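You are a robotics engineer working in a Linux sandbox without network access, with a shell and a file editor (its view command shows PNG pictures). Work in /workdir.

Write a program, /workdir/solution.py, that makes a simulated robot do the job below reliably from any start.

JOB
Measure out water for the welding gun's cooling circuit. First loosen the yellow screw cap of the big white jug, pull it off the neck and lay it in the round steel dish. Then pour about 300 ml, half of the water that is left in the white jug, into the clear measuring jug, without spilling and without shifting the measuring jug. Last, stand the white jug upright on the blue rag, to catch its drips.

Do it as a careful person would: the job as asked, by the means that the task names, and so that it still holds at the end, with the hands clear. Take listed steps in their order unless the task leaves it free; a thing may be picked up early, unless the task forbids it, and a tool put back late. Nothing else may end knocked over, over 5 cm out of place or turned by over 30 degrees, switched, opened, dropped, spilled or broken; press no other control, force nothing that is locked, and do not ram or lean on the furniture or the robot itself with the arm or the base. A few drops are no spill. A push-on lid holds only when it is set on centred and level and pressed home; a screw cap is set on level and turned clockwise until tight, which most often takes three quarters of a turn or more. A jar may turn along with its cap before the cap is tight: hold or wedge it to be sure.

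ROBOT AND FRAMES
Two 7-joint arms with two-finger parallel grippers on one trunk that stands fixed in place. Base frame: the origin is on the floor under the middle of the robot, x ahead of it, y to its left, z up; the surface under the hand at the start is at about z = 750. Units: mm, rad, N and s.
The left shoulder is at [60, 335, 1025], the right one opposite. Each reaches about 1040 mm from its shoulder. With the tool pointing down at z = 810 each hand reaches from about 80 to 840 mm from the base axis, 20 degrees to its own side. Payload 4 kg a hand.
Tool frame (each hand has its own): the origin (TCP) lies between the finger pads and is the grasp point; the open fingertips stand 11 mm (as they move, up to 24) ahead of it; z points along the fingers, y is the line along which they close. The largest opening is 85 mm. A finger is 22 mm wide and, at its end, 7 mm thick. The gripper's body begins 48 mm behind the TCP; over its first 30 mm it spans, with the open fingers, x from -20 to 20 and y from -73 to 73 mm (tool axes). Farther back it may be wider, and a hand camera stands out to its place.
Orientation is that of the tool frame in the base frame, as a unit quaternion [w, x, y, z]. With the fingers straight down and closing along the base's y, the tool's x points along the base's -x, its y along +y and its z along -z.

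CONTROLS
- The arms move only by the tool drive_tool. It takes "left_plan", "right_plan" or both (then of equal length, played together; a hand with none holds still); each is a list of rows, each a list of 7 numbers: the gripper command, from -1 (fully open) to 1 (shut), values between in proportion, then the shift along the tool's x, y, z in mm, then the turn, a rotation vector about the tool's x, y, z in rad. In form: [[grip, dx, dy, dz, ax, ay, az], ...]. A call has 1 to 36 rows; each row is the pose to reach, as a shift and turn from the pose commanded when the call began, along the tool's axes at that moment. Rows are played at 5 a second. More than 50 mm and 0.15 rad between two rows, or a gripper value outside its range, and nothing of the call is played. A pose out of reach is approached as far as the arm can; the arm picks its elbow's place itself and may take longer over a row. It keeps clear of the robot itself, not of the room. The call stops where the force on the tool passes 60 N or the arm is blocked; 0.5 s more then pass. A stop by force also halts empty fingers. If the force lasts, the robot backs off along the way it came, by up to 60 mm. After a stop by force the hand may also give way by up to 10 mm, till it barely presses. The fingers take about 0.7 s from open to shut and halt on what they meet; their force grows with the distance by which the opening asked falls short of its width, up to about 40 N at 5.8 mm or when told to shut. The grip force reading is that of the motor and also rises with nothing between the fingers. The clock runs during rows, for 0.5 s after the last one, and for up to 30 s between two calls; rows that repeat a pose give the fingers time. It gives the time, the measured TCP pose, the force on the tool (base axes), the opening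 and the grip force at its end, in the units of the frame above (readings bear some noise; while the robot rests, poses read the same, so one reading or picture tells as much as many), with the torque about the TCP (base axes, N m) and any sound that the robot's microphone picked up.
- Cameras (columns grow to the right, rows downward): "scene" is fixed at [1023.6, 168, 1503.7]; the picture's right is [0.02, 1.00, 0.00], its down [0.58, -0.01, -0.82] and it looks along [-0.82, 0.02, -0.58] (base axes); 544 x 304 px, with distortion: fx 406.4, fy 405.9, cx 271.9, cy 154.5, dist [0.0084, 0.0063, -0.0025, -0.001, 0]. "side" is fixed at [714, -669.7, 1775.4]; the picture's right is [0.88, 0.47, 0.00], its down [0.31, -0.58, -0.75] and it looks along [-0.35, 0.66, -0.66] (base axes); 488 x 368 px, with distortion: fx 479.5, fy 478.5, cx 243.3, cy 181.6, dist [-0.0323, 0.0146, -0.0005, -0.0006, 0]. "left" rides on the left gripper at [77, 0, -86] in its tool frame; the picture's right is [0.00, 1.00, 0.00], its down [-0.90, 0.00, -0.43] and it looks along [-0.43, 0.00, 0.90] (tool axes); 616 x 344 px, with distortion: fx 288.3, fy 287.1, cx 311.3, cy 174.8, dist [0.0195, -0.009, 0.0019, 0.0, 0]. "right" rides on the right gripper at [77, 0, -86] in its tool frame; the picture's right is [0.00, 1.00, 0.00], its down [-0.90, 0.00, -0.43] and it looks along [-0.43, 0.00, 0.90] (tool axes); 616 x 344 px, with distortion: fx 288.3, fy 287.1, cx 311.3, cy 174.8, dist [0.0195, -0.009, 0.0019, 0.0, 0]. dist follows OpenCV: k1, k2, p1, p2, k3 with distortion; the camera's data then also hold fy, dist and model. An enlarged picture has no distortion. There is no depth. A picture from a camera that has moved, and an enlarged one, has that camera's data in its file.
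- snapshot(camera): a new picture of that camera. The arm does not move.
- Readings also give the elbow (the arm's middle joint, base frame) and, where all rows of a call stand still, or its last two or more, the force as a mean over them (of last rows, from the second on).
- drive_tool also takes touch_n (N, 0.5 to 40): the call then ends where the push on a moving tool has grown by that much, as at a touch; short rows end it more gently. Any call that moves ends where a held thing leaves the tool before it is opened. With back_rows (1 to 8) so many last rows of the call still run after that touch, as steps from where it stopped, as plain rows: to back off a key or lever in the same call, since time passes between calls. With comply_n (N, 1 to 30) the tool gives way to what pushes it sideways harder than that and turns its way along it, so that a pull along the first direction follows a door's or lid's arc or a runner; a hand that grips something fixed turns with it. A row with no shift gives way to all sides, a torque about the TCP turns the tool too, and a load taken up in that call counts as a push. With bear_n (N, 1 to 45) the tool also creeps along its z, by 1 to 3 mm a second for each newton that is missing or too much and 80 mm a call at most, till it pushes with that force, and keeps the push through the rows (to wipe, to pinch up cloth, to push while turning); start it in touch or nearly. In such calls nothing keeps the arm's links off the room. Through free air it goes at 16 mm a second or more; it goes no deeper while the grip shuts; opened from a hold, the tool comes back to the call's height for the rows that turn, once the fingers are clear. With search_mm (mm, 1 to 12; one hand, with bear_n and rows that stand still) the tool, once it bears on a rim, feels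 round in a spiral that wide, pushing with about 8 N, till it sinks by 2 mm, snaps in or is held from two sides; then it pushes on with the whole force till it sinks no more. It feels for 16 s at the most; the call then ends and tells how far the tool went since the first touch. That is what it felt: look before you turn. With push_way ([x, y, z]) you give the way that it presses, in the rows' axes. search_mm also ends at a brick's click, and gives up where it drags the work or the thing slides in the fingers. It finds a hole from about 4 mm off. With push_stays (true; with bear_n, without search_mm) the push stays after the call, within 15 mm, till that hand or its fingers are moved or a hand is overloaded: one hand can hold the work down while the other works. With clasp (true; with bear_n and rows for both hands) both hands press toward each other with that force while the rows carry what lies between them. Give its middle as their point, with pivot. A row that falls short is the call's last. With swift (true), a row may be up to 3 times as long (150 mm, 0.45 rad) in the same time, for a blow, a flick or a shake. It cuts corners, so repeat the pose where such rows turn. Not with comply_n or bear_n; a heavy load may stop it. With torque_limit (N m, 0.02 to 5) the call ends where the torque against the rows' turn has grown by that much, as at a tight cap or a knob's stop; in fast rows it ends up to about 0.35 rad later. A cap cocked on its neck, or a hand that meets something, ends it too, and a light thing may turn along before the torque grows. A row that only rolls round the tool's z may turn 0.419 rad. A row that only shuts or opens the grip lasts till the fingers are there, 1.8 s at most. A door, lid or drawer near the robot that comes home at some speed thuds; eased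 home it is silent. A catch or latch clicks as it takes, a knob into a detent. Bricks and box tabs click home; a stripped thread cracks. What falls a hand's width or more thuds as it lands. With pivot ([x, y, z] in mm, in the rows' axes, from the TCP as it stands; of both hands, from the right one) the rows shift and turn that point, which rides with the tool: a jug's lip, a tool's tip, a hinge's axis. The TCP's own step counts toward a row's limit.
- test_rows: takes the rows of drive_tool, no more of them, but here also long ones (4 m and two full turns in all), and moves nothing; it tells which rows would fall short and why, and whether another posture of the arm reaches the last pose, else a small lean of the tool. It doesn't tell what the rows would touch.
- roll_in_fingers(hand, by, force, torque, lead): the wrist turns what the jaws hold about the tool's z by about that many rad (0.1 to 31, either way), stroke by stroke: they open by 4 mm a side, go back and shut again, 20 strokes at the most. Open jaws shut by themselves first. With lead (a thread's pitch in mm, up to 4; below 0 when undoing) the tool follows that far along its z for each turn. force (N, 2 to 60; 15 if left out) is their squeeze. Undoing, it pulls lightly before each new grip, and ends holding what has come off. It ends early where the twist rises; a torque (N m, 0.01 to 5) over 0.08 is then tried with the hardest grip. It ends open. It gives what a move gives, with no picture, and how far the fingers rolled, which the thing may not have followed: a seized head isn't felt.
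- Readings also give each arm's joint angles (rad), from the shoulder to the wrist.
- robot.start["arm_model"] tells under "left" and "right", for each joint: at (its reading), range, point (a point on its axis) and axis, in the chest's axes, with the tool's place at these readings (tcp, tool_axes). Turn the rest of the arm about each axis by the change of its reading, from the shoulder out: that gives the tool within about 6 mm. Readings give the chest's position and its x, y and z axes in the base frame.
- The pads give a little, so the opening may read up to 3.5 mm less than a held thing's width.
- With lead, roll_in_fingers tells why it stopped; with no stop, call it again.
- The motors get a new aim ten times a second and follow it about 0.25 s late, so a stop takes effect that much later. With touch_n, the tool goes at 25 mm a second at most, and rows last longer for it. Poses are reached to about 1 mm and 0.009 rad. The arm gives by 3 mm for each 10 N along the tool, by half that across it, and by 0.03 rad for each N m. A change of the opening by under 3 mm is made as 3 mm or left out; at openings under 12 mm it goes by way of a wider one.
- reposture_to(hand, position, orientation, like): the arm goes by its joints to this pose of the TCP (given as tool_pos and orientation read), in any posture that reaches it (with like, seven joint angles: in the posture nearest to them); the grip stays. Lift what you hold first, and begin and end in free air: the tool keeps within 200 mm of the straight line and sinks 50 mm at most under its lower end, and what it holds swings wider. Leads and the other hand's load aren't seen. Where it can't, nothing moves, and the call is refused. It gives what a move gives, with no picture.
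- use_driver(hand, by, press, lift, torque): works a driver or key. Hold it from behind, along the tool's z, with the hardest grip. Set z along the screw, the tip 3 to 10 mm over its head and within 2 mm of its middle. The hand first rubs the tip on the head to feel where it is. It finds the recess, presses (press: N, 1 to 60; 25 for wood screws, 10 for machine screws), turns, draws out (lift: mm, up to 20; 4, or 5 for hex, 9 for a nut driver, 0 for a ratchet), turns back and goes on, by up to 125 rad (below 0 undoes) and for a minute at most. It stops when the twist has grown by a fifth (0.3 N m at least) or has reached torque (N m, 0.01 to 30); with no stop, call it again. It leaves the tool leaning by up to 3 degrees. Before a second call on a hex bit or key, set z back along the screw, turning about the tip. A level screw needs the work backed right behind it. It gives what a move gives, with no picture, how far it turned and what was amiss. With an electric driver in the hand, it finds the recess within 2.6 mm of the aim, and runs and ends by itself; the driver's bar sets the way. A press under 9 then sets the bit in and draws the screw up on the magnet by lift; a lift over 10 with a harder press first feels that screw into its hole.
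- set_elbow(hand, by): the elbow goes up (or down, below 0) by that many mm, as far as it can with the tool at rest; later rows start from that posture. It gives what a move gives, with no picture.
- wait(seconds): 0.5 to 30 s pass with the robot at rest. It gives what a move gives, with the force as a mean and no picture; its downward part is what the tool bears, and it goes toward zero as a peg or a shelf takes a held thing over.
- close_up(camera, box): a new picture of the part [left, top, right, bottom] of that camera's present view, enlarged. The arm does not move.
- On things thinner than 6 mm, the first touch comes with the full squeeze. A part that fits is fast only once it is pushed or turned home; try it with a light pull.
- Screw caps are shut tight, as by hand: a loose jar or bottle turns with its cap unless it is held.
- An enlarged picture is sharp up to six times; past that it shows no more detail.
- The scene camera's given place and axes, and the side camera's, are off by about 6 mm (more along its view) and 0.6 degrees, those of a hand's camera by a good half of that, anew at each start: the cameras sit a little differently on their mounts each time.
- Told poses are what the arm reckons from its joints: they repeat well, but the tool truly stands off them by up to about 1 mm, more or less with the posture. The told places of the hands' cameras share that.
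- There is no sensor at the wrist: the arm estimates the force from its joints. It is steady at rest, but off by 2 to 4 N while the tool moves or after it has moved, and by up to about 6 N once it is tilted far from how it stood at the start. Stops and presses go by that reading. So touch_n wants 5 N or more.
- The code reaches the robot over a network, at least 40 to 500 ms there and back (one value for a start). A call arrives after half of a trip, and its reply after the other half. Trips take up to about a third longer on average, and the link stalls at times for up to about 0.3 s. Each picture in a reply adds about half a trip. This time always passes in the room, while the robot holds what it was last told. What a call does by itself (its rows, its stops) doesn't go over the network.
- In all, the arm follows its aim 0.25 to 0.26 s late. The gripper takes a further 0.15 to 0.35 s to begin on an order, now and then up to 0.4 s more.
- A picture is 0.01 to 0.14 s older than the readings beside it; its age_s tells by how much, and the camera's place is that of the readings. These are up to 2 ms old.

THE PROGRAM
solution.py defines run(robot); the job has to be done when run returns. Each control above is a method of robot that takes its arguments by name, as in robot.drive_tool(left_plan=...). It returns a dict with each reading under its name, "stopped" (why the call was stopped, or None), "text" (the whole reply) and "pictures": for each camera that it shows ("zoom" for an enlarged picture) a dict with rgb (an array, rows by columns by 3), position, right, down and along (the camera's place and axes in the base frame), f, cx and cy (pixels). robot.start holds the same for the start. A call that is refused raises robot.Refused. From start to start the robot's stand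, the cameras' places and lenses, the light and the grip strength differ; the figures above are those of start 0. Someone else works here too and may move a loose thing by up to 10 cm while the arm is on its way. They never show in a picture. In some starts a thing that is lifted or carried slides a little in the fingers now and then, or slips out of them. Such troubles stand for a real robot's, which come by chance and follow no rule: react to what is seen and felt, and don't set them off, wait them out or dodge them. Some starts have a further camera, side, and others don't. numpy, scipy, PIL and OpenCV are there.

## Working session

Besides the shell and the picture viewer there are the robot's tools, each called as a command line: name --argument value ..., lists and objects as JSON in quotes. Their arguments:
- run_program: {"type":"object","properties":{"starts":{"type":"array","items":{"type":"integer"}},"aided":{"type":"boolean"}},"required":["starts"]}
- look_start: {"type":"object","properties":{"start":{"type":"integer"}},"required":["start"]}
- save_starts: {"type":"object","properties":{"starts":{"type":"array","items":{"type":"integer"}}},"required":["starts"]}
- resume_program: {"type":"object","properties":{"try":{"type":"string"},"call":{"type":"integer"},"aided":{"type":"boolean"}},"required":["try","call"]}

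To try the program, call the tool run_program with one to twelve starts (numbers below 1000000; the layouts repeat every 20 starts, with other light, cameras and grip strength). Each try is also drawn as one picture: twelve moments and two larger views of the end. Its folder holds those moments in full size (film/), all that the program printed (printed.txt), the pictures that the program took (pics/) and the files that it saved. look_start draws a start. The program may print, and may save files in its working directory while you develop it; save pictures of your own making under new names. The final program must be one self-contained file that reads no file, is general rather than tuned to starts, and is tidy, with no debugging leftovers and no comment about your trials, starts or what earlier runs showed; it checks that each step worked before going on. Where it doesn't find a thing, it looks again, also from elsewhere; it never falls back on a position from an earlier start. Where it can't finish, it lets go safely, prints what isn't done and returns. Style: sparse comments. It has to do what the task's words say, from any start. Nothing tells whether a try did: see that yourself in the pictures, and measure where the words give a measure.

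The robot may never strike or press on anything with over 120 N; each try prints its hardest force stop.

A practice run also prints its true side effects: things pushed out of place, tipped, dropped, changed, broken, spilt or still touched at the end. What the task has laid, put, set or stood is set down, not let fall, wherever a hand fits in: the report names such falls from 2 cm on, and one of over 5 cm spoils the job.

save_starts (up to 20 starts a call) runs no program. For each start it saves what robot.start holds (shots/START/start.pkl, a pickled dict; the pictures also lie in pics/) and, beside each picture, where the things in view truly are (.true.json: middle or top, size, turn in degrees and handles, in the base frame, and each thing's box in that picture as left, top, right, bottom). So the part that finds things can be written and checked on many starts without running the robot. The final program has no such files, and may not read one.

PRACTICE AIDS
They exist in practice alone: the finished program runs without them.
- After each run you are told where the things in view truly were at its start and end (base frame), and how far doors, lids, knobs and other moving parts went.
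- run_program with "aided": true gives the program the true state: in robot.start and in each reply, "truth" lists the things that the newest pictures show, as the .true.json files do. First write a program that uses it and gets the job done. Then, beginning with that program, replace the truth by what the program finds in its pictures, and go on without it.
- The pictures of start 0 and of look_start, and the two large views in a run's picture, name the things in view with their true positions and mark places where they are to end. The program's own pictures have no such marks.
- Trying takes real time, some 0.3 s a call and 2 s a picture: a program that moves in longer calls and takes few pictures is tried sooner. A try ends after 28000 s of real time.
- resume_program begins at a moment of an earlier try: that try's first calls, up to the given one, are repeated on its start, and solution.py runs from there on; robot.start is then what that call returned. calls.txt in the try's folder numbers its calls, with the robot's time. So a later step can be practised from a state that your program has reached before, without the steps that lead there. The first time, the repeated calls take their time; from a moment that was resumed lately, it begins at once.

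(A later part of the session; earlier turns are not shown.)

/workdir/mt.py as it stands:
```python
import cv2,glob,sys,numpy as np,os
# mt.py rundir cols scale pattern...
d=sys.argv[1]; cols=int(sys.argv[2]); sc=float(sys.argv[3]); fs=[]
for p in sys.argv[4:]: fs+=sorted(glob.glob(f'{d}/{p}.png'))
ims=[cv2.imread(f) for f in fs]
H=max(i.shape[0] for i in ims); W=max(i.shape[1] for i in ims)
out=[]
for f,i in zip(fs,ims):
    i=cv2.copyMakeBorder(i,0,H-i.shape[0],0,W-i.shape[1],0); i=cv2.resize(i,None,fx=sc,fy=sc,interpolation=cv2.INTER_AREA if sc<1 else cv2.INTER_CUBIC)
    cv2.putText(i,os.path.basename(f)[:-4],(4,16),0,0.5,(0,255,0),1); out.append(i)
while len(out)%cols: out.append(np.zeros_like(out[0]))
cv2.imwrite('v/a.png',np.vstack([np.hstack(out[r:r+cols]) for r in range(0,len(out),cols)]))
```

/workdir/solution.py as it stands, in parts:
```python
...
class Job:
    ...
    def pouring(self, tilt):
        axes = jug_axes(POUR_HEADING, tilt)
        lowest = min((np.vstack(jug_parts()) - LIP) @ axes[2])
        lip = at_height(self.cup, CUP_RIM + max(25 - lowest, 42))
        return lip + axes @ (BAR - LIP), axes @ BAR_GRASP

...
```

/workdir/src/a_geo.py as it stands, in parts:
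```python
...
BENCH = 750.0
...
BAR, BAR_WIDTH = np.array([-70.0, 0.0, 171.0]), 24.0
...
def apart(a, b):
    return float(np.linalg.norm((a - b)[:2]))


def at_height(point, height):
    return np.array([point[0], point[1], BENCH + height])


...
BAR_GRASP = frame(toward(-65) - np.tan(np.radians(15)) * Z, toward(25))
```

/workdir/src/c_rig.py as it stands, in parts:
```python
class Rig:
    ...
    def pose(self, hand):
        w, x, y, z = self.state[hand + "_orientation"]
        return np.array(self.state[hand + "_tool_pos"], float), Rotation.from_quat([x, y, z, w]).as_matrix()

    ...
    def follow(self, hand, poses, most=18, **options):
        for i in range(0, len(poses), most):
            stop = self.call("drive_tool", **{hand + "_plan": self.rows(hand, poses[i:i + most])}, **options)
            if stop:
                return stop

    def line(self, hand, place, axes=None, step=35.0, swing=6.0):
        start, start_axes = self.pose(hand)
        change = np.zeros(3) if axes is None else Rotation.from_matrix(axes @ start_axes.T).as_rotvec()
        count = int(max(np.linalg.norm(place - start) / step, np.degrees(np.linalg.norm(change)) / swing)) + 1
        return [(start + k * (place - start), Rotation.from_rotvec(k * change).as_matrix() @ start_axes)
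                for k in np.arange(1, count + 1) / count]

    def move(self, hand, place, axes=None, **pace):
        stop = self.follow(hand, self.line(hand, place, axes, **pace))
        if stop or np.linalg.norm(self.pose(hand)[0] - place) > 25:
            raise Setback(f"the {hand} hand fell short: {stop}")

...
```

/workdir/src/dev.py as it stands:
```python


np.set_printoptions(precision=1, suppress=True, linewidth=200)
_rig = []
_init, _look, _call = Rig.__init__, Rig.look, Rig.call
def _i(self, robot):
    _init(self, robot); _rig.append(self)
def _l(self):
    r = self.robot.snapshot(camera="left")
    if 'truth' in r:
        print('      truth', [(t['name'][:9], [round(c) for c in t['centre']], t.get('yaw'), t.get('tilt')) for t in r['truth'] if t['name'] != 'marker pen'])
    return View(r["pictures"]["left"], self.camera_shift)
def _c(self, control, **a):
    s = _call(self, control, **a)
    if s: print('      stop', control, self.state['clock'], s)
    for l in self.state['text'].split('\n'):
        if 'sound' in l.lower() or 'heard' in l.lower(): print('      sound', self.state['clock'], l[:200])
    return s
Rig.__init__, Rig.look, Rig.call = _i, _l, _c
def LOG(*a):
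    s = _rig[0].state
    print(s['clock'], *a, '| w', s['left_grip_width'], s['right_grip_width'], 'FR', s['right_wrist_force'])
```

View /workdir/runs/008_start2/film.png

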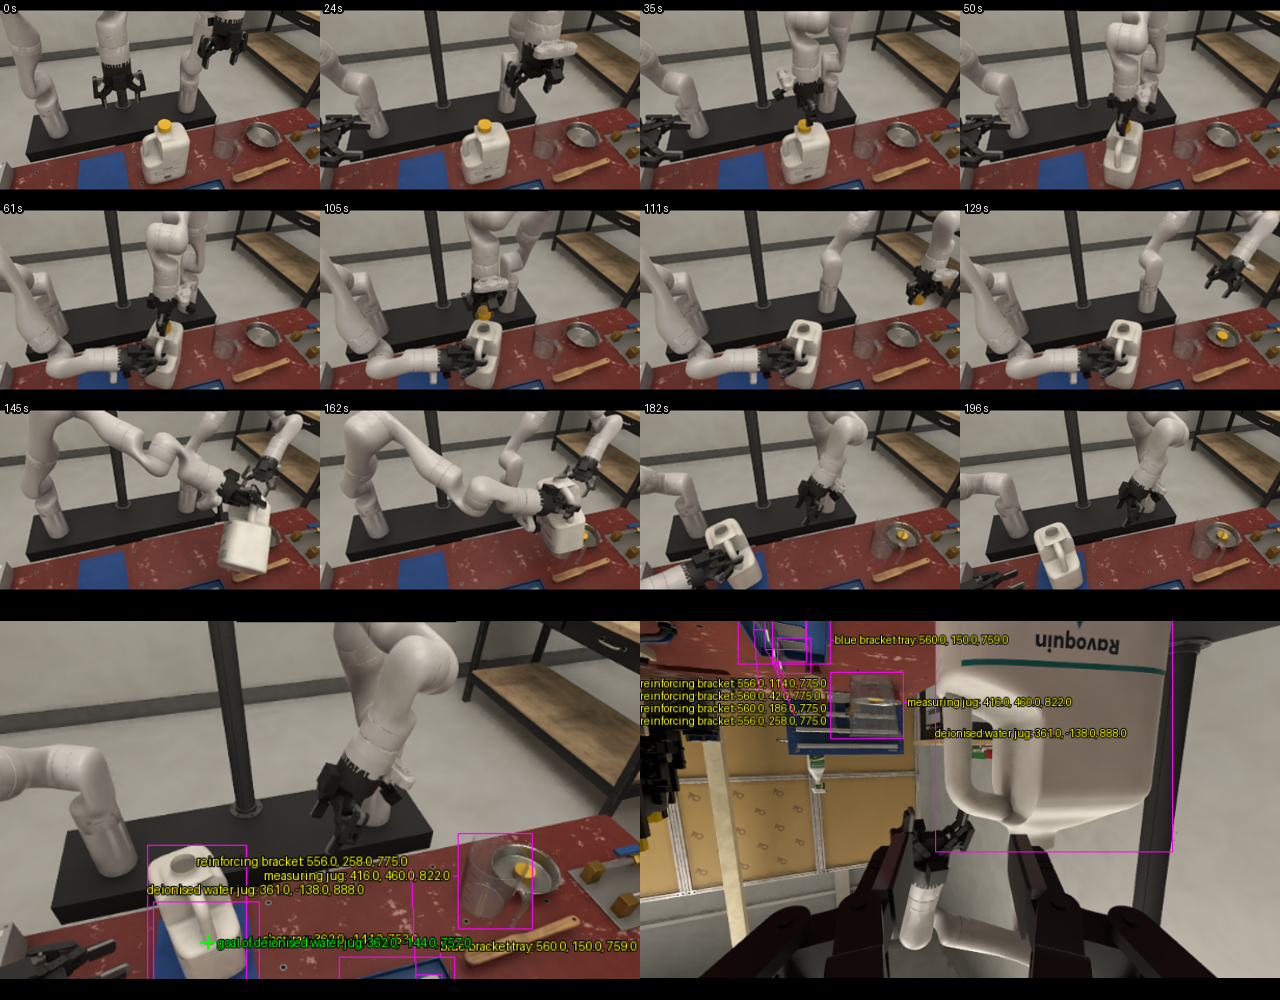

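View /workdir/runs/008_start0/film.png

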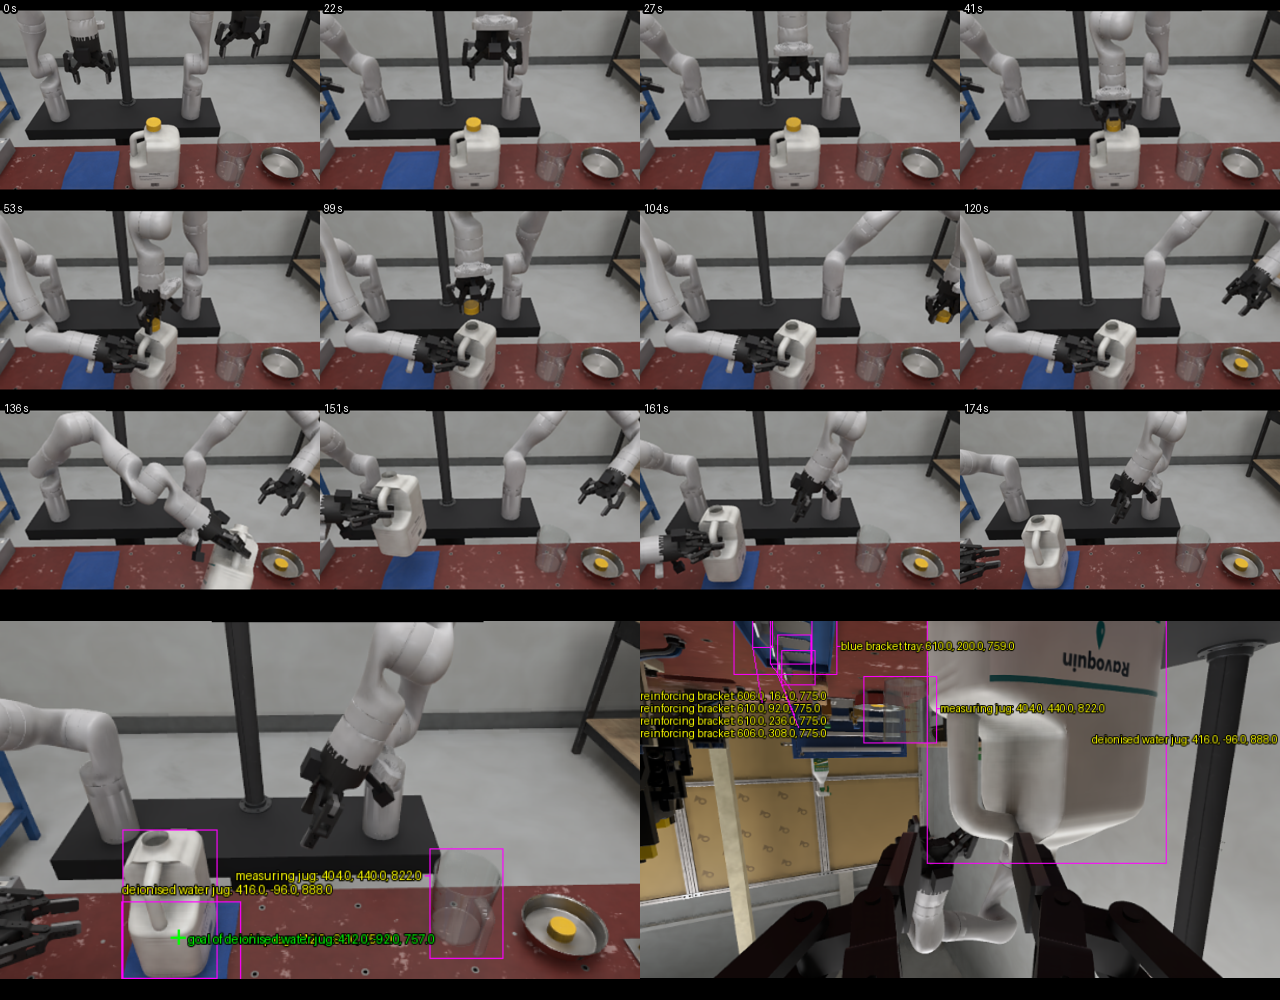

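```bash
cd /workdir; cat runs/008_start0/calls.txt | tr '\n' ';'; ls runs/008_start0/pics runs/008_start0/film; python3 - <<'E'
from solution import *
j=Job.__new__(Job); j.cup=np.array([430,430,750.])
for t in (0,3,20,40,54,85,100,120): print(t,j.pouring(t)[0])
E
```

```text
1 1.8 s drive_tool;2 13.2 s reposture_to;3 21.5 s reposture_to;4 22.3 s drive_tool;5 22.5 s snapshot;6 26.6 s drive_tool;7 27.7 s drive_tool;8 27.8 s snapshot;9 30.9 s drive_tool;10 31.1 s snapshot;11 34.2 s drive_tool;12 34.3 s snapshot;13 35.3 s drive_tool;14 38.1 s drive_tool;15 38.2 s snapshot;16 40.7 s drive_tool;17 40.8 s snapshot;18 44.6 s drive_tool;19 44.7 s snapshot;20 48.1 s drive_tool;21 49.7 s drive_tool;22 53.3 s drive_tool;23 55.0 s drive_tool;24 93.5 s roll_in_fingers;25 94.5 s drive_tool;26 96.2 s drive_tool;27 98.8 s drive_tool;28 100.8 s drive_tool;29 102.6 s drive_tool;30 104.3 s drive_tool;31 104.4 s snapshot;32 106.6 s drive_tool;33 106.7 s snapshot;34 110.3 s drive_tool;35 111.9 s drive_tool;36 113.8 s drive_tool;37 115.7 s drive_tool;38 115.9 s snapshot;39 120.5 s drive_tool;40 121.9 s drive_tool;41 122.1 s snapshot;42 124.5 s drive_tool;43 127.2 s drive_tool;44 131.6 s drive_tool;45 135.9 s drive_tool;46 137.7 s drive_tool;47 137.8 s snapshot;48 140.2 s drive_tool;49 140.3 s snapshot;50 142.1 s drive_tool;51 142.2 s snapshot;52 143.8 s wait;53 148.2 s drive_tool;54 151.4 s drive_tool;55 152.8 s drive_tool;56 156.8 s drive_tool;57 156.9 s snapshot;58 158.6 s drive_tool;59 160.8 s drive_tool;60 162.4 s drive_tool;61 162.5 s snapshot;62 165.7 s drive_tool;63 166.5 s drive_tool;64 166.6 s snapshot;65 168.2 s drive_tool;66 171.3 s drive_tool;67 172.5 s drive_tool;68 173.3 s drive_tool;69 173.5 s snapshot;runs/008_start0/film:
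00_0s.png
01_22s.png
02_27s.png
03_41s.png
04_53s.png
05_99s.png
06_104s.png
07_120s.png
08_136s.png
09_151s.png
10_161s.png
11_174s.png

runs/008_start0/pics:
000_left.json
000_left.png
000_right.json
000_right.png
000_scene.json
000_scene.png
000_side.json
000_side.png
007_left.json
007_left.png
011_left.json
011_left.png
013_left.json
013_left.png
016_left.json
016_left.png
019_left.json
019_left.png
022_left.json
022_left.png
024_left.json
024_left.png
041_left.json
041_left.png
043_left.json
043_left.png
049_left.json
049_left.png
053_left.json
053_left.png
061_left.json
061_left.png
063_left.json
063_left.png
065_left.json
065_left.png
074_left.json
074_left.png
079_left.json
079_left.png
082_left.json
082_left.png
088_left.json
088_left.png
0 [ 513.6  399.6 1087. ]
3 [ 518.3  397.9 1094.9]
20 [ 539.8  390.  1129.7]
40 [ 552.7  385.4 1147.1]
54 [ 552.9  385.3 1142.8]
85 [ 528.1  394.3 1087.7]
100 [ 505.2  402.6 1075.4]
120 [ 467.1  416.5 1064.9]
```

```bash
cd /workdir; cat > x1.py <<'E'
def run(robot):
    j=Job(robot); rig=j.rig; rig.grips['right']=1.0; j.cup=np.array([432,429,750.])
    np.set_printoptions(precision=2)
    print(rig.pose('right'), rig.state['right_joint angles'], j.pouring(0))
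    poses=[j.pouring(t) for t in np.arange(3,55,3)]
    rows=rig.rows('right',poses)
    print(np.array(rows))
    print(robot.test_rows(right_plan=rows)['text'])
    for t in range(9,120,9):
        if t>90: break
        poses=[j.pouring(a) for a in (t-6,t-3,t)]
        s=rig.follow('right',poses)
        print(t,rig.state['clock'],rig.pose('right')[0]-poses[-1][0],rig.state['right_joint angles'],rig.state['right_elbow'])
        if s: break
E
cat src/a_geo.py src/b_see.py src/c_rig.py src/d_job.py src/dev.py x1.py > solution.py
```

```text
(no output)
```

resume_program --try "runs/008_start0" --call 44 --aided true

```text
start 0: the program ran to its end; ended at 137 s after 4 calls; force stops 0; side effects: water jug is still touched; picture: runs/009_start0/film.png
truly, at the start (base frame, mm): deionised water jug middle [450.0, 150.0, 884.0], turned -90.0 degrees; measuring jug middle [445.0, 430.0, 822.0], turned 0.0 degrees; shop rag middle [413.0, -92.0, 753.0], its own corners [[316.0, 2.0, 753.0], [317.0, -183.0, 753.0], [503.0, -183.0, 755.0], [503.0, 2.0, 753.0]], 100% lying open; lid middle [450.0, 150.0, 1010.0], turned -90.0 degrees; marker pen middle [568.0, -90.0, 759.0], turned -95.0 degrees
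truly, at the end (base frame, mm): deionised water jug middle [508.0, 399.0, 1048.0], turned -20.0 degrees; measuring jug middle [444.0, 430.0, 822.0], turned 0.0 degrees; shop rag middle [413.0, -92.0, 753.0], its own corners [[316.0, 2.0, 753.0], [317.0, -183.0, 753.0], [503.0, -183.0, 755.0], [503.0, 2.0, 753.0]], 100% lying open; lid middle [422.0, 629.0, 775.0], turned -102.0 degrees; parts dish middle [420.0, 630.0, 771.0], turned -90.0 degrees; wire brush middle [575.0, 520.0, 770.0], turned -86.0 degrees; blue air valve middle [465.0, 855.0, 832.0], turned to 0.0 degrees (shut 0.0, open 90.0); reinforcing bracket middle [606.0, 308.0, 775.0], turned -86.0 degrees; reinforcing bracket middle [610.0, 236.0, 775.0], turned -96.0 degrees; green cooling water valve middle [560.0, 855.0, 832.0], turned to 0.0 degrees (shut 0.0, open 90.0); blue bracket tray middle [610.0, 200.0, 759.0], turned -90.0 degrees; reinforcing bracket middle [606.0, 164.0, 775.0], turned -88.0 degrees
truly, parts that move: clamp switch turns from 0 (shut) to 60 (open) degrees: 0 at the start, 0 to 0 on the way, 0 at the end; green cooling water valve turns from 0 (shut) to 90 (open) degrees: 0 at the start, 0 to 0 on the way, 0 at the end; blue air valve turns from 0 (shut) to 90 (open) degrees: 0 at the start, 0 to 0 on the way, 0 at the end
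(array([ 515.9,  397.8, 1086.5]), array([[ 0.02, -1.  , -0.09],
       [-0.26, -0.09,  0.96],
       [-0.97,  0.  , -0.26]])) [0.635, 0.984, -0.239, 0.909, -1.292, 0.791, -1.405] (array([ 515.63,  398.56, 1087.  ]), array([[ 0.02, -1.  , -0.08],
       [-0.26, -0.09,  0.96],
       [-0.97, -0.  , -0.26]]))
[[  1.    -7.76  -4.25  -3.44   0.01   0.02  -0.05]
 [  1.   -14.39  -8.48  -7.27   0.03   0.04  -0.1 ]
 [  1.   -20.56 -12.46 -10.86   0.04   0.07  -0.14]
 [  1.   -26.27 -16.19 -14.2    0.05   0.09  -0.19]
 [  1.   -31.48 -19.65 -17.28   0.06   0.11  -0.23]
 [  1.   -36.19 -22.84 -20.1    0.08   0.13  -0.28]
 [  1.   -40.38 -25.75 -22.63   0.09   0.15  -0.33]
 [  1.   -44.05 -28.37 -24.89   0.1    0.18  -0.37]
 [  1.   -47.18 -30.69 -26.85   0.11   0.2   -0.42]
 [  1.   -49.76 -32.71 -28.53   0.12   0.22  -0.46]
 [  1.   -51.78 -34.41 -29.9    0.14   0.24  -0.51]
 [  1.   -53.25 -35.81 -30.97   0.15   0.27  -0.55]
 [  1.   -54.16 -36.88 -31.73   0.16   0.29  -0.6 ]
 [  1.   -54.5  -37.64 -32.19   0.17   0.31  -0.65]
 [  1.   -54.27 -38.07 -32.34   0.19   0.33  -0.69]
 [  1.   -53.48 -38.18 -32.17   0.2    0.35  -0.74]
 [  1.   -52.12 -37.96 -31.7    0.21   0.38  -0.78]
 [  1.   -50.21 -37.42 -30.93   0.22   0.4   -0.83]]
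every row is in reach
9 133.7 [-0.16  0.45 -0.42] [0.67, 0.946, -0.162, 0.84, -1.183, 0.801, -1.45] [330.9, -123.2, 1271.1]
18 134.9 [  2.49   1.3  -19.46] [0.703, 0.939, -0.091, 0.784, -1.086, 0.808, -1.466] [321.9, -115.0, 1274.1]
      stop drive_tool 136.7 stopped in row 3 (right hand): the arm was blocked; the commanded pose is now the measured one
27 136.7 [  0.3    1.98 -20.98] [0.738, 0.904, -0.04, 0.777, -1.005, 0.777, -1.442] [308.1, -110.8, 1284.9]
```

```bash
cd /workdir; cat runs/009*/printed.txt
```

```text
(array([ 515.9,  397.8, 1086.5]), array([[ 0.02, -1.  , -0.09],
       [-0.26, -0.09,  0.96],
       [-0.97,  0.  , -0.26]])) [0.635, 0.984, -0.239, 0.909, -1.292, 0.791, -1.405] (array([ 515.63,  398.56, 1087.  ]), array([[ 0.02, -1.  , -0.08],
       [-0.26, -0.09,  0.96],
       [-0.97, -0.  , -0.26]]))
[[  1.    -7.76  -4.25  -3.44   0.01   0.02  -0.05]
 [  1.   -14.39  -8.48  -7.27   0.03   0.04  -0.1 ]
 [  1.   -20.56 -12.46 -10.86   0.04   0.07  -0.14]
 [  1.   -26.27 -16.19 -14.2    0.05   0.09  -0.19]
 [  1.   -31.48 -19.65 -17.28   0.06   0.11  -0.23]
 [  1.   -36.19 -22.84 -20.1    0.08   0.13  -0.28]
 [  1.   -40.38 -25.75 -22.63   0.09   0.15  -0.33]
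 [  1.   -44.05 -28.37 -24.89   0.1    0.18  -0.37]
 [  1.   -47.18 -30.69 -26.85   0.11   0.2   -0.42]
 [  1.   -49.76 -32.71 -28.53   0.12   0.22  -0.46]
 [  1.   -51.78 -34.41 -29.9    0.14   0.24  -0.51]
 [  1.   -53.25 -35.81 -30.97   0.15   0.27  -0.55]
 [  1.   -54.16 -36.88 -31.73   0.16   0.29  -0.6 ]
 [  1.   -54.5  -37.64 -32.19   0.17   0.31  -0.65]
 [  1.   -54.27 -38.07 -32.34   0.19   0.33  -0.69]
 [  1.   -53.48 -38.18 -32.17   0.2    0.35  -0.74]
 [  1.   -52.12 -37.96 -31.7    0.21   0.38  -0.78]
 [  1.   -50.21 -37.42 -30.93   0.22   0.4   -0.83]]
every row is in reach
9 133.7 [-0.16  0.45 -0.42] [0.67, 0.946, -0.162, 0.84, -1.183, 0.801, -1.45] [330.9, -123.2, 1271.1]
18 134.9 [  2.49   1.3  -19.46] [0.703, 0.939, -0.091, 0.784, -1.086, 0.808, -1.466] [321.9, -115.0, 1274.1]
      stop drive_tool 136.7 stopped in row 3 (right hand): the arm was blocked; the commanded pose is now the measured one
27 136.7 [  0.3    1.98 -20.98] [0.738, 0.904, -0.04, 0.777, -1.005, 0.777, -1.442] [308.1, -110.8, 1284.9]
```

```bash
cd /workdir; cat > x1.py <<'E'
def run(robot):
    j=Job(robot); rig=j.rig; rig.grips['right']=1.0; j.cup=np.array([432,429,750.])
    np.set_printoptions(precision=2)
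    def go(p,R=None,step=15):
        p=np.array(p,float)
        s=rig.follow('right',rig.line('right',p,R,step=step)); s=rig.state
        print(p,s['clock'],'r',round(apart(p,np.array([60,-335,0]))),'err',rig.pose('right')[0]-p,s['right_joint angles'],s['right_elbow'],s['right_wrist_force'],s['right_ft_torque'])
    R=rig.pose('right')[1]
    go([516,398,1140],R); go([516,398,1140],R); go([516,398,1200],R); go([516,398,1200],R)
    go([450,300,1150],R); go([450,300,1250],R)
    go([500,330,1150],R); go([500,330,1250],R)
    for x in (520,540,560,580):
        go([x,385,1190],R); go([x,385,1230],R)
    print(rig.state['text'])
E
cat src/a_geo.py src/b_see.py src/c_rig.py src/d_job.py src/dev.py x1.py > solution.py
```

```text
(no output)
```

resume_program --try "runs/008_start0" --call 44 --aided true

```text
start 0: the program ran to its end; ended at 164 s after 16 calls; force stops 0; side effects: water jug is still touched; picture: runs/010_start0/film.png
truly, at the start (base frame, mm): deionised water jug middle [450.0, 150.0, 884.0], turned -90.0 degrees; measuring jug middle [445.0, 430.0, 822.0], turned 0.0 degrees; shop rag middle [413.0, -92.0, 753.0], its own corners [[316.0, 2.0, 753.0], [317.0, -183.0, 753.0], [503.0, -183.0, 755.0], [503.0, 2.0, 753.0]], 100% lying open; lid middle [450.0, 150.0, 1010.0], turned -90.0 degrees; marker pen middle [568.0, -90.0, 759.0], turned -95.0 degrees
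truly, at the end (base frame, mm): deionised water jug middle [523.0, 405.0, 1033.0], turned -18.0 degrees; measuring jug middle [445.0, 430.0, 822.0], turned 0.0 degrees; shop rag middle [413.0, -92.0, 753.0], its own corners [[316.0, 2.0, 753.0], [317.0, -183.0, 753.0], [503.0, -183.0, 755.0], [503.0, 2.0, 753.0]], 100% lying open; lid middle [422.0, 629.0, 775.0], turned -102.0 degrees; parts dish middle [420.0, 630.0, 771.0], turned -90.0 degrees; wire brush middle [575.0, 520.0, 770.0], turned -86.0 degrees; reinforcing bracket middle [606.0, 308.0, 775.0], turned -86.0 degrees; blue air valve middle [465.0, 855.0, 832.0], turned to 0.0 degrees (shut 0.0, open 90.0); reinforcing bracket middle [610.0, 236.0, 775.0], turned -96.0 degrees; blue bracket tray middle [610.0, 200.0, 759.0], turned -90.0 degrees; reinforcing bracket middle [606.0, 164.0, 775.0], turned -88.0 degrees; green cooling water valve middle [560.0, 855.0, 832.0], turned to 0.0 degrees (shut 0.0, open 90.0); reinforcing bracket middle [610.0, 92.0, 775.0], turned -83.0 degrees
truly, parts that move: blue air valve turns from 0 (shut) to 90 (open) degrees: 0 at the start, 0 to 0 on the way, 0 at the end; green cooling water valve turns from 0 (shut) to 90 (open) degrees: 0 at the start, 0 to 0 on the way, 0 at the end
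[ 520.  385. 1230.] 152.1 r 854 err [ 0.8  1.2 -2.1] [0.672, 0.899, -0.122, 0.616, -1.115, 0.962, -1.838] [321.1, -129.1, 1287.0] [1.4, 0.4, -9.6] [-0.21, -0.42, 0.35]
[ 540.  385. 1190.] 154.2 r 865 err [-2.2 -1.1  5. ] [0.651, 0.946, -0.138, 0.618, -1.122, 0.958, -1.785] [333.9, -127.9, 1272.1] [0.0, 0.6, -9.3] [-0.08, -0.27, -0.13]
[ 540.  385. 1230.] 156.3 r 865 err [ 1.6 -0.1 -2.3] [0.663, 0.969, -0.103, 0.468, -1.082, 1.021, -1.911] [335.9, -120.8, 1264.1] [1.6, 0.2, -6.6] [-0.54, -0.15, 0.27]
[ 560.  385. 1190.] 157.5 r 877 err [  2.2   0.7 -10.1] [0.642, 1.037, -0.124, 0.469, -1.098, 1.011, -1.843] [353.1, -118.1, 1240.2] [0.0, -0.7, -6.6] [-0.47, -0.39, 0.1]
      stop drive_tool 159.0 stopped in row 4 (right hand): the arm was blocked; the commanded pose is now the measured one
[ 560.  385. 1230.] 159.0 r 877 err [  16.1   13.6 -160.6] [0.656, 1.237, -0.101, 0.288, -1.038, 1.086, -1.997] [378.2, -91.9, 1163.0] [0.6, -0.4, -6.7] [0.0, -0.25, -0.08]
      stop drive_tool 161.4 stopped in row 9 (right hand): the arm was blocked; the commanded pose is now the measured one
[ 580.  385. 1190.] 161.4 r 888 err [   8.     8.6 -121.7] [0.634, 1.265, -0.145, 0.258, -1.03, 1.087, -1.965] [385.9, -97.0, 1152.0] [1.9, -0.5, -6.1] [-0.01, 0.17, 0.39]
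      stop drive_tool 163.9 stopped in row 10 (right hand): the arm was blocked; the commanded pose is now the measured one
[ 580.  385. 1230.] 163.9 r 888 err [  13.     9.9 -162.5] [0.649, 1.365, -0.106, 0.014, -0.988, 1.171, -2.124] [390.9, -85.1, 1112.0] [0.8, -0.4, -4.2] [-0.11, -0.18, 0.06]
clock: 163.9
left_tool_pos: [326.9, 579.8, 978.9]
left_orientation: [0.341, 0.429, 0.818, -0.176]
left_wrist_force: [1.1, -2.9, 0.2]
left_ft_torque: [0.42, 0.18, 0.38]
left_grip_width: 85.3
left_grip_force: 0.0
left_joint angles: [-1.663, 0.599, -0.623, 1.714, -0.368, 1.323, -0.948]
left_elbow: [31.9, 562.0, 1374.8]
right_tool_pos: [593.0, 394.9, 1067.5]
right_orientation: [0.339, -0.569, 0.589, 0.464]
right_wrist_force: [0.8, -0.4, -4.2]
right_ft_torque: [-0.11, -0.18, 0.06]
right_grip_width: 23.9
right_grip_force: 39.5
right_joint angles: [0.649, 1.365, -0.106, 0.014, -0.988, 1.171, -2.124]
right_elbow: [390.9, -85.1, 1112.0]
right joints allow a turn about the tool's z of: [0.873, -5.061]
chest position: [-0.0, -0.1, 1024.7]
chest axes: [[1.0, -0.0001, -0.0001], [0.0001, 1.0, -0.0001], [0.0001, 0.0001, 1.0]]
stops so far: 3
stopped in row 10 (right hand): the arm was blocked; the commanded pose is now the measured one
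```

```bash
cd /workdir; cat runs/010*/printed.txt
```

```text
[ 516.  398. 1140.] 133.8 r 863 err [-0.3  0.1  3.1] [0.661, 0.937, -0.188, 0.815, -1.216, 0.843, -1.581] [329.8, -127.1, 1275.4] [2.1, -0.6, -9.2] [-0.11, -0.3, 0.2]
[ 516.  398. 1140.] 135.4 r 863 err [-0.1  0.4 -2.2] [0.658, 0.941, -0.195, 0.824, -1.223, 0.836, -1.564] [332.0, -127.1, 1274.0] [1.1, -2.2, -6.7] [-0.62, -0.3, 0.05]
[ 516.  398. 1200.] 137.8 r 863 err [-0.3  0.   0.9] [0.688, 0.915, -0.131, 0.668, -1.14, 0.916, -1.775] [321.1, -123.2, 1281.9] [0.4, 0.0, -10.7] [0.21, -0.41, 0.04]
[ 516.  398. 1200.] 139.4 r 863 err [-0.1  0.1 -1.2] [0.686, 0.915, -0.136, 0.675, -1.141, 0.911, -1.766] [321.1, -123.2, 1281.9] [1.3, -1.6, -8.0] [-0.14, -0.4, 0.13]
[ 450.  300. 1150.] 141.8 r 745 err [ 0.3 -0.9  1.5] [0.515, 0.649, -0.271, 1.372, -1.428, 0.815, -1.236] [282.8, -210.1, 1361.0] [2.4, -2.2, -8.3] [0.06, -0.4, 0.56]
[ 450.  300. 1250.] 144.6 r 745 err [ 0.1  0.9 -1.8] [0.564, 0.569, -0.206, 1.18, -1.253, 0.881, -1.573] [253.0, -214.1, 1379.9] [0.8, -0.7, -8.7] [-0.21, -0.31, 0.17]
[ 500.  330. 1150.] 146.8 r 797 err [-0.2  0.2  1.3] [0.543, 0.784, -0.243, 1.115, -1.316, 0.853, -1.391] [315.9, -181.7, 1324.0] [1.3, 0.3, -9.6] [-0.09, -0.35, 0.08]
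[ 500.  330. 1250.] 148.9 r 797 err [ 0.   0.2 -2.2] [0.592, 0.724, -0.162, 0.897, -1.171, 0.949, -1.705] [294.0, -179.1, 1341.2] [1.5, 0.3, -10.8] [-0.09, -0.43, 0.08]
[ 520.  385. 1190.] 150.9 r 854 err [-0.4 -0.7  1.6] [0.658, 0.894, -0.154, 0.738, -1.155, 0.908, -1.717] [323.0, -134.0, 1288.9] [2.1, -0.1, -8.9] [-0.34, -0.33, 0.32]
[ 520.  385. 1230.] 152.1 r 854 err [ 0.8  1.2 -2.1] [0.672, 0.899, -0.122, 0.616, -1.115, 0.962, -1.838] [321.1, -129.1, 1287.0] [1.4, 0.4, -9.6] [-0.21, -0.42, 0.35]
[ 540.  385. 1190.] 154.2 r 865 err [-2.2 -1.1  5. ] [0.651, 0.946, -0.138, 0.618, -1.122, 0.958, -1.785] [333.9, -127.9, 1272.1] [0.0, 0.6, -9.3] [-0.08, -0.27, -0.13]
[ 540.  385. 1230.] 156.3 r 865 err [ 1.6 -0.1 -2.3] [0.663, 0.969, -0.103, 0.468, -1.082, 1.021, -1.911] [335.9, -120.8, 1264.1] [1.6, 0.2, -6.6] [-0.54, -0.15, 0.27]
[ 560.  385. 1190.] 157.5 r 877 err [  2.2   0.7 -10.1] [0.642, 1.037, -0.124, 0.469, -1.098, 1.011, -1.843] [353.1, -118.1, 1240.2] [0.0, -0.7, -6.6] [-0.47, -0.39, 0.1]
      stop drive_tool 159.0 stopped in row 4 (right hand): the arm was blocked; the commanded pose is now the measured one
[ 560.  385. 1230.] 159.0 r 877 err [  16.1   13.6 -160.6] [0.656, 1.237, -0.101, 0.288, -1.038, 1.086, -1.997] [378.2, -91.9, 1163.0] [0.6, -0.4, -6.7] [0.0, -0.25, -0.08]
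      stop drive_tool 161.4 stopped in row 9 (right hand): the arm was blocked; the commanded pose is now the measured one
[ 580.  385. 1190.] 161.4 r 888 err [   8.     8.6 -121.7] [0.634, 1.265, -0.145, 0.258, -1.03, 1.087, -1.965] [385.9, -97.0, 1152.0] [1.9, -0.5, -6.1] [-0.01, 0.17, 0.39]
      stop drive_tool 163.9 stopped in row 10 (right hand): the arm was blocked; the commanded pose is now the measured one
[ 580.  385. 1230.] 163.9 r 888 err [  13.     9.9 -162.5] [0.649, 1.365, -0.106, 0.014, -0.988, 1.171, -2.124] [390.9, -85.1, 1112.0] [0.8, -0.4, -4.2] [-0.11, -0.18, 0.06]
clock: 163.9
left_tool_pos: [326.9, 579.8, 978.9]
left_orientation: [0.341, 0.429, 0.818, -0.176]
left_wrist_force: [1.1, -2.9, 0.2]
left_ft_torque: [0.42, 0.18, 0.38]
left_grip_width: 85.3
left_grip_force: 0.0
left_joint angles: [-1.663, 0.599, -0.623, 1.714, -0.368, 1.323, -0.948]
left_elbow: [31.9, 562.0, 1374.8]
right_tool_pos: [593.0, 394.9, 1067.5]
right_orientation: [0.339, -0.569, 0.589, 0.464]
right_wrist_force: [0.8, -0.4, -4.2]
right_ft_torque: [-0.11, -0.18, 0.06]
right_grip_width: 23.9
right_grip_force: 39.5
right_joint angles: [0.649, 1.365, -0.106, 0.014, -0.988, 1.171, -2.124]
right_elbow: [390.9, -85.1, 1112.0]
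right joints allow a turn about the tool's z of: [0.873, -5.061]
chest position: [-0.0, -0.1, 1024.7]
chest axes: [[1.0, -0.0001, -0.0001], [0.0001, 1.0, -0.0001], [0.0001, 0.0001, 1.0]]
stops so far: 3
stopped in row 10 (right hand): the arm was blocked; the commanded pose is now the measured one
```

```bash
cd /workdir; cat runs/008_start2/calls.txt | sed -n 38,50p; cat > x1.py <<'E'
def run(robot):
    j=Job(robot); rig=j.rig; rig.grips['right']=1.0; j.cup=np.array([381,381.7,750.])
    def rep(tag):
        r=robot.snapshot(camera='right'); p,R=rig.pose('right'); s=rig.state
        T={t['name']:t for t in r['truth']}; t=T.get('deionised water jug')
        A=R@BAR_GRASP.T
        print(tag,s['clock'],p,'w',s['right_grip_width'],s['right_grip_force'],'F',s['right_wrist_force'],s['right_ft_torque'],'jug',t and (A.T@(np.array(t['centre'])-p)+BAR,A.T@(np.array(t['handles'][0])-p)+BAR,t['yaw'],t['tilt']),'cup',T.get('measuring jug',{}).get('centre'))
    rep('start')
    rig.move("right", rig.pose("right")[0] + 30 * Z, step=8); rep('30')
    rig.move("right", at_height(rig.pose("right")[0], j.pouring(0)[0][2] - BENCH), step=15); rep('up')
    L=rig.line("right", *j.pouring(0), step=20, swing=3)
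    for i in range(0,len(L),5):
        rig.follow('right',L[i:i+5]); rep('carry')
    for t in range(9,90,9):
        s=rig.follow('right',[j.pouring(a) for a in (t-6,t-3,t)]); rep(t)
E
cat src/a_geo.py src/b_see.py src/c_rig.py src/d_job.py src/dev.py x1.py > solution.py
```

```text
38 124.1 s snapshot
39 128.9 s drive_tool
40 130.5 s drive_tool
41 130.8 s snapshot
42 132.9 s drive_tool
43 136.5 s drive_tool
44 140.3 s drive_tool
45 144.9 s drive_tool
46 148.4 s drive_tool
47 150.5 s drive_tool
48 150.8 s snapshot
49 153.4 s drive_tool
50 153.7 s snapshot
```

resume_program --try "runs/008_start2" --call 41 --aided true

```text
start 2: the program ran to its end; ended at 165 s after 29 calls; force stops 0; side effects: water jug tipped; measuring jug was pushed out of place; water jug is still touched; water jug does not stay where it was left; picture: runs/011_start2/film.png
truly, at the start (base frame, mm): deionised water jug middle [400.0, 100.0, 884.0], turned -90.0 degrees; measuring jug middle [395.0, 380.0, 822.0], turned 0.0 degrees; shop rag middle [363.0, -142.0, 753.0], its own corners [[266.0, -48.0, 753.0], [267.0, -233.0, 753.0], [453.0, -233.0, 755.0], [453.0, -48.0, 753.0]], 100% lying open; lid middle [400.0, 100.0, 1010.0], turned -90.0 degrees; marker pen middle [518.0, -140.0, 759.0], turned -95.0 degrees; reinforcing bracket middle [560.0, 42.0, 775.0], turned -83.0 degrees; worn electrode cap middle [580.0, -35.0, 761.0], turned -90.0 degrees; worn electrode cap middle [580.0, -125.0, 761.0], turned -90.0 degrees; reinforcing bracket middle [556.0, 114.0, 775.0], turned -88.0 degrees; worn electrode cap middle [600.0, -80.0, 761.0], turned -90.0 degrees
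truly, at the end (base frame, mm): deionised water jug middle [510.0, 325.0, 1019.0], turned 22.0 degrees; measuring jug middle [416.0, 460.0, 822.0], turned 4.0 degrees; shop rag middle [363.0, -142.0, 753.0], its own corners [[266.0, -48.0, 753.0], [267.0, -233.0, 753.0], [453.0, -233.0, 755.0], [453.0, -48.0, 753.0]], 100% lying open; lid middle [372.0, 581.0, 775.0], turned -98.0 degrees; parts dish middle [370.0, 581.0, 771.0], turned -90.0 degrees; wire brush middle [525.0, 470.0, 770.0], turned -86.0 degrees; blue air valve middle [415.0, 805.0, 832.0], turned to 0.0 degrees (shut 0.0, open 90.0); reinforcing bracket middle [556.0, 258.0, 775.0], turned -86.0 degrees; reinforcing bracket middle [560.0, 186.0, 775.0], turned -96.0 degrees; green cooling water valve middle [510.0, 805.0, 832.0], turned to 0.0 degrees (shut 0.0, open 90.0); blue bracket tray middle [560.0, 150.0, 759.0], turned -90.0 degrees; reinforcing bracket middle [556.0, 114.0, 775.0], turned -88.0 degrees
truly, parts that move: clamp switch turns from 0 (shut) to 60 (open) degrees: 0 at the start, 0 to 0 on the way, 0 at the end; blue reset button slides from 0 (shut) to 4 (open) mm: -0 at the start, -0 to -0 on the way, -0 at the end; green cooling water valve turns from 0 (shut) to 90 (open) degrees: 0 at the start, 0 to 0 on the way, 0 at the end; blue air valve turns from 0 (shut) to 90 (open) degrees: 0 at the start, 0 to 0 on the way, 0 at the end; yellow toggle lever turns from 0 (shut) to 60 (open) degrees: -0.1 at the start, -0.1 to -0.1 on the way, -0.1 at the end
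array([-72.4,   5.5, 171.1]), -27.0, 5) cup [395.0, 380.0, 822.0]
up 137.0 [ 461.6   67.2 1087.3] w 24.1 33.4 F [-1.4, -1.5, -7.8] [0.31, -0.78, -0.36] jug (array([ -7.5,  12. , 118.9]), array([-73.3,   7.5, 160.7]), -29.0, 11) cup [395.0, 380.0, 822.0]
carry 140.0 [ 463.9  160.1 1087. ] w 24.1 33.7 F [-1.9, 0.8, -5.7] [-0.2, -0.77, -0.34] jug (array([ -8.5,   9.7, 114.7]), array([-73.7,   7.2, 158. ]), -29.0, 12) cup [395.0, 380.0, 822.0]
carry 142.4 [ 462.9  256.7 1086.7] w 24.1 34.0 F [-1.4, 1.5, -7.5] [0.04, -0.48, -0.24] jug (array([ -8.9,   9.3, 114.2]), array([-74. ,   6.7, 157.3]), -26.0, 12) cup [395.0, 382.0, 822.0]
carry 144.6 [ 464.   351.4 1086.4] w 24.1 34.1 F [-2.6, -0.1, -7.5] [-0.04, -0.85, -0.38] jug (array([ -9. ,  10.6, 114.6]), array([-73.8,   7.6, 158.6]), -23.0, 13) cup [410.0, 459.0, 826.0]
9 146.4 [ 476.9  347.  1110.5] w 24.1 34.1 F [-1.6, -0.2, -6.6] [0.23, -0.53, -0.31] jug (array([-10.1,  11.6, 112.1]), array([-75. ,   8. , 156.5]), -23.0, 19) cup [416.0, 460.0, 822.0]
18 148.3 [ 489.2  343.2 1125.6] w 24.1 33.5 F [-2.3, 1.7, -6.5] [-0.05, -0.65, -0.31] jug (array([-10.3,  11.5, 113.8]), array([-75.3,   7.5, 158.2]), -23.0, 27) cup [416.0, 460.0, 822.0]
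27 150.2 [ 497.3  338.7 1138.3] w 24.1 33.7 F [-1.6, 1.9, -7.3] [0.11, -0.3, -0.34] jug (array([ -8.5,  10.4, 113.5]), array([-74.1,   7.7, 157.2]), -24.0, 35) cup [416.0, 460.0, 822.0]
36 152.8 [ 502.5  337.2 1146. ] w 23.5 33.6 F [-1.4, 0.4, -8.2] [0.29, -0.2, -0.17] jug (array([ -7.8,  10.2, 115. ]), array([-73.8,   7. , 158.3]), -25.0, 43) cup [416.0, 460.0, 822.0]
45 154.6 [ 504.2  337.6 1148.3] w 23.5 34.3 F [-1.6, 1.1, -6.5] [0.12, 0.1, -0.46] jug (array([ -8.5,  10.8, 114.7]), array([-72.9,   8.3, 157.9]), -26.0, 51) cup [416.0, 460.0, 822.0]
54 156.8 [ 503.9  337.2 1143.3] w 23.5 33.5 F [-2.0, 0.8, -6.2] [0.29, 0.36, -0.34] jug (array([ -7. ,  10.6, 114.2]), array([-73.1,   8.4, 157.6]), -27.0, 60) cup [416.0, 460.0, 822.0]
63 159.4 [ 500.8  338.1 1132.8] w 24.1 33.3 F [-2.4, 1.5, -7.3] [0.08, 0.24, -0.58] jug (array([ -2.5,   9.9, 121.1]), array([-72. ,   4.7, 156.7]), -12.0, 62) cup [416.0, 460.0, 822.0]
72 161.6 [ 493.6  340.8 1118.7] w 24.1 33.7 F [-3.6, 0.7, -8.3] [0.37, 0.3, -0.59] jug (array([ -0.9,   9.6, 122.3]), array([-71.3,   4.7, 158. ]), -5.0, 71) cup [416.0, 460.0, 822.0]
81 164.3 [ 483.6  343.9 1096.1] w 24.1 33.8 F [-2.3, -0.6, -7.5] [0.25, 0.23, -0.36] jug (array([  2.4,   7.3, 128.2]), array([-69.7,   1. , 159.4]), 21.0, 75) cup [416.0, 460.0, 822.0]
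```

```bash
cd /workdir; cat runs/011*/printed.txt; python3 mt.py runs/011_start2/pics 4 0.7 '*_right'
```

```text
start 130.8 [462.4  66.3 920.5] w 23.5 33.8 F [-0.7, 1.8, 1.2] [0.43, -0.01, -0.38] jug (array([ -3.3,   3.1, 134.3]), array([-72.6,   5.7, 171.5]), -31.0, 0) cup [395.0, 380.0, 822.0]
30 133.8 [461.5  67.  949.9] w 24.1 34.0 F [-0.8, 1.6, -6.8] [-0.14, -0.65, -0.16] jug (array([ -5.3,   9.6, 131.2]), array([-72.4,   5.5, 171.1]), -27.0, 5) cup [395.0, 380.0, 822.0]
up 137.0 [ 461.6   67.2 1087.3] w 24.1 33.4 F [-1.4, -1.5, -7.8] [0.31, -0.78, -0.36] jug (array([ -7.5,  12. , 118.9]), array([-73.3,   7.5, 160.7]), -29.0, 11) cup [395.0, 380.0, 822.0]
carry 140.0 [ 463.9  160.1 1087. ] w 24.1 33.7 F [-1.9, 0.8, -5.7] [-0.2, -0.77, -0.34] jug (array([ -8.5,   9.7, 114.7]), array([-73.7,   7.2, 158. ]), -29.0, 12) cup [395.0, 380.0, 822.0]
carry 142.4 [ 462.9  256.7 1086.7] w 24.1 34.0 F [-1.4, 1.5, -7.5] [0.04, -0.48, -0.24] jug (array([ -8.9,   9.3, 114.2]), array([-74. ,   6.7, 157.3]), -26.0, 12) cup [395.0, 382.0, 822.0]
carry 144.6 [ 464.   351.4 1086.4] w 24.1 34.1 F [-2.6, -0.1, -7.5] [-0.04, -0.85, -0.38] jug (array([ -9. ,  10.6, 114.6]), array([-73.8,   7.6, 158.6]), -23.0, 13) cup [410.0, 459.0, 826.0]
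9 146.4 [ 476.9  347.  1110.5] w 24.1 34.1 F [-1.6, -0.2, -6.6] [0.23, -0.53, -0.31] jug (array([-10.1,  11.6, 112.1]), array([-75. ,   8. , 156.5]), -23.0, 19) cup [416.0, 460.0, 822.0]
18 148.3 [ 489.2  343.2 1125.6] w 24.1 33.5 F [-2.3, 1.7, -6.5] [-0.05, -0.65, -0.31] jug (array([-10.3,  11.5, 113.8]), array([-75.3,   7.5, 158.2]), -23.0, 27) cup [416.0, 460.0, 822.0]
27 150.2 [ 497.3  338.7 1138.3] w 24.1 33.7 F [-1.6, 1.9, -7.3] [0.11, -0.3, -0.34] jug (array([ -8.5,  10.4, 113.5]), array([-74.1,   7.7, 157.2]), -24.0, 35) cup [416.0, 460.0, 822.0]
36 152.8 [ 502.5  337.2 1146. ] w 23.5 33.6 F [-1.4, 0.4, -8.2] [0.29, -0.2, -0.17] jug (array([ -7.8,  10.2, 115. ]), array([-73.8,   7. , 158.3]), -25.0, 43) cup [416.0, 460.0, 822.0]
45 154.6 [ 504.2  337.6 1148.3] w 23.5 34.3 F [-1.6, 1.1, -6.5] [0.12, 0.1, -0.46] jug (array([ -8.5,  10.8, 114.7]), array([-72.9,   8.3, 157.9]), -26.0, 51) cup [416.0, 460.0, 822.0]
54 156.8 [ 503.9  337.2 1143.3] w 23.5 33.5 F [-2.0, 0.8, -6.2] [0.29, 0.36, -0.34] jug (array([ -7. ,  10.6, 114.2]), array([-73.1,   8.4, 157.6]), -27.0, 60) cup [416.0, 460.0, 822.0]
63 159.4 [ 500.8  338.1 1132.8] w 24.1 33.3 F [-2.4, 1.5, -7.3] [0.08, 0.24, -0.58] jug (array([ -2.5,   9.9, 121.1]), array([-72. ,   4.7, 156.7]), -12.0, 62) cup [416.0, 460.0, 822.0]
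72 161.6 [ 493.6  340.8 1118.7] w 24.1 33.7 F [-3.6, 0.7, -8.3] [0.37, 0.3, -0.59] jug (array([ -0.9,   9.6, 122.3]), array([-71.3,   4.7, 158. ]), -5.0, 71) cup [416.0, 460.0, 822.0]
81 164.3 [ 483.6  343.9 1096.1] w 24.1 33.8 F [-2.3, -0.6, -7.5] [0.25, 0.23, -0.36] jug (array([  2.4,   7.3, 128.2]), array([-69.7,   1. , 159.4]), 21.0, 75) cup [416.0, 460.0, 822.0]
```

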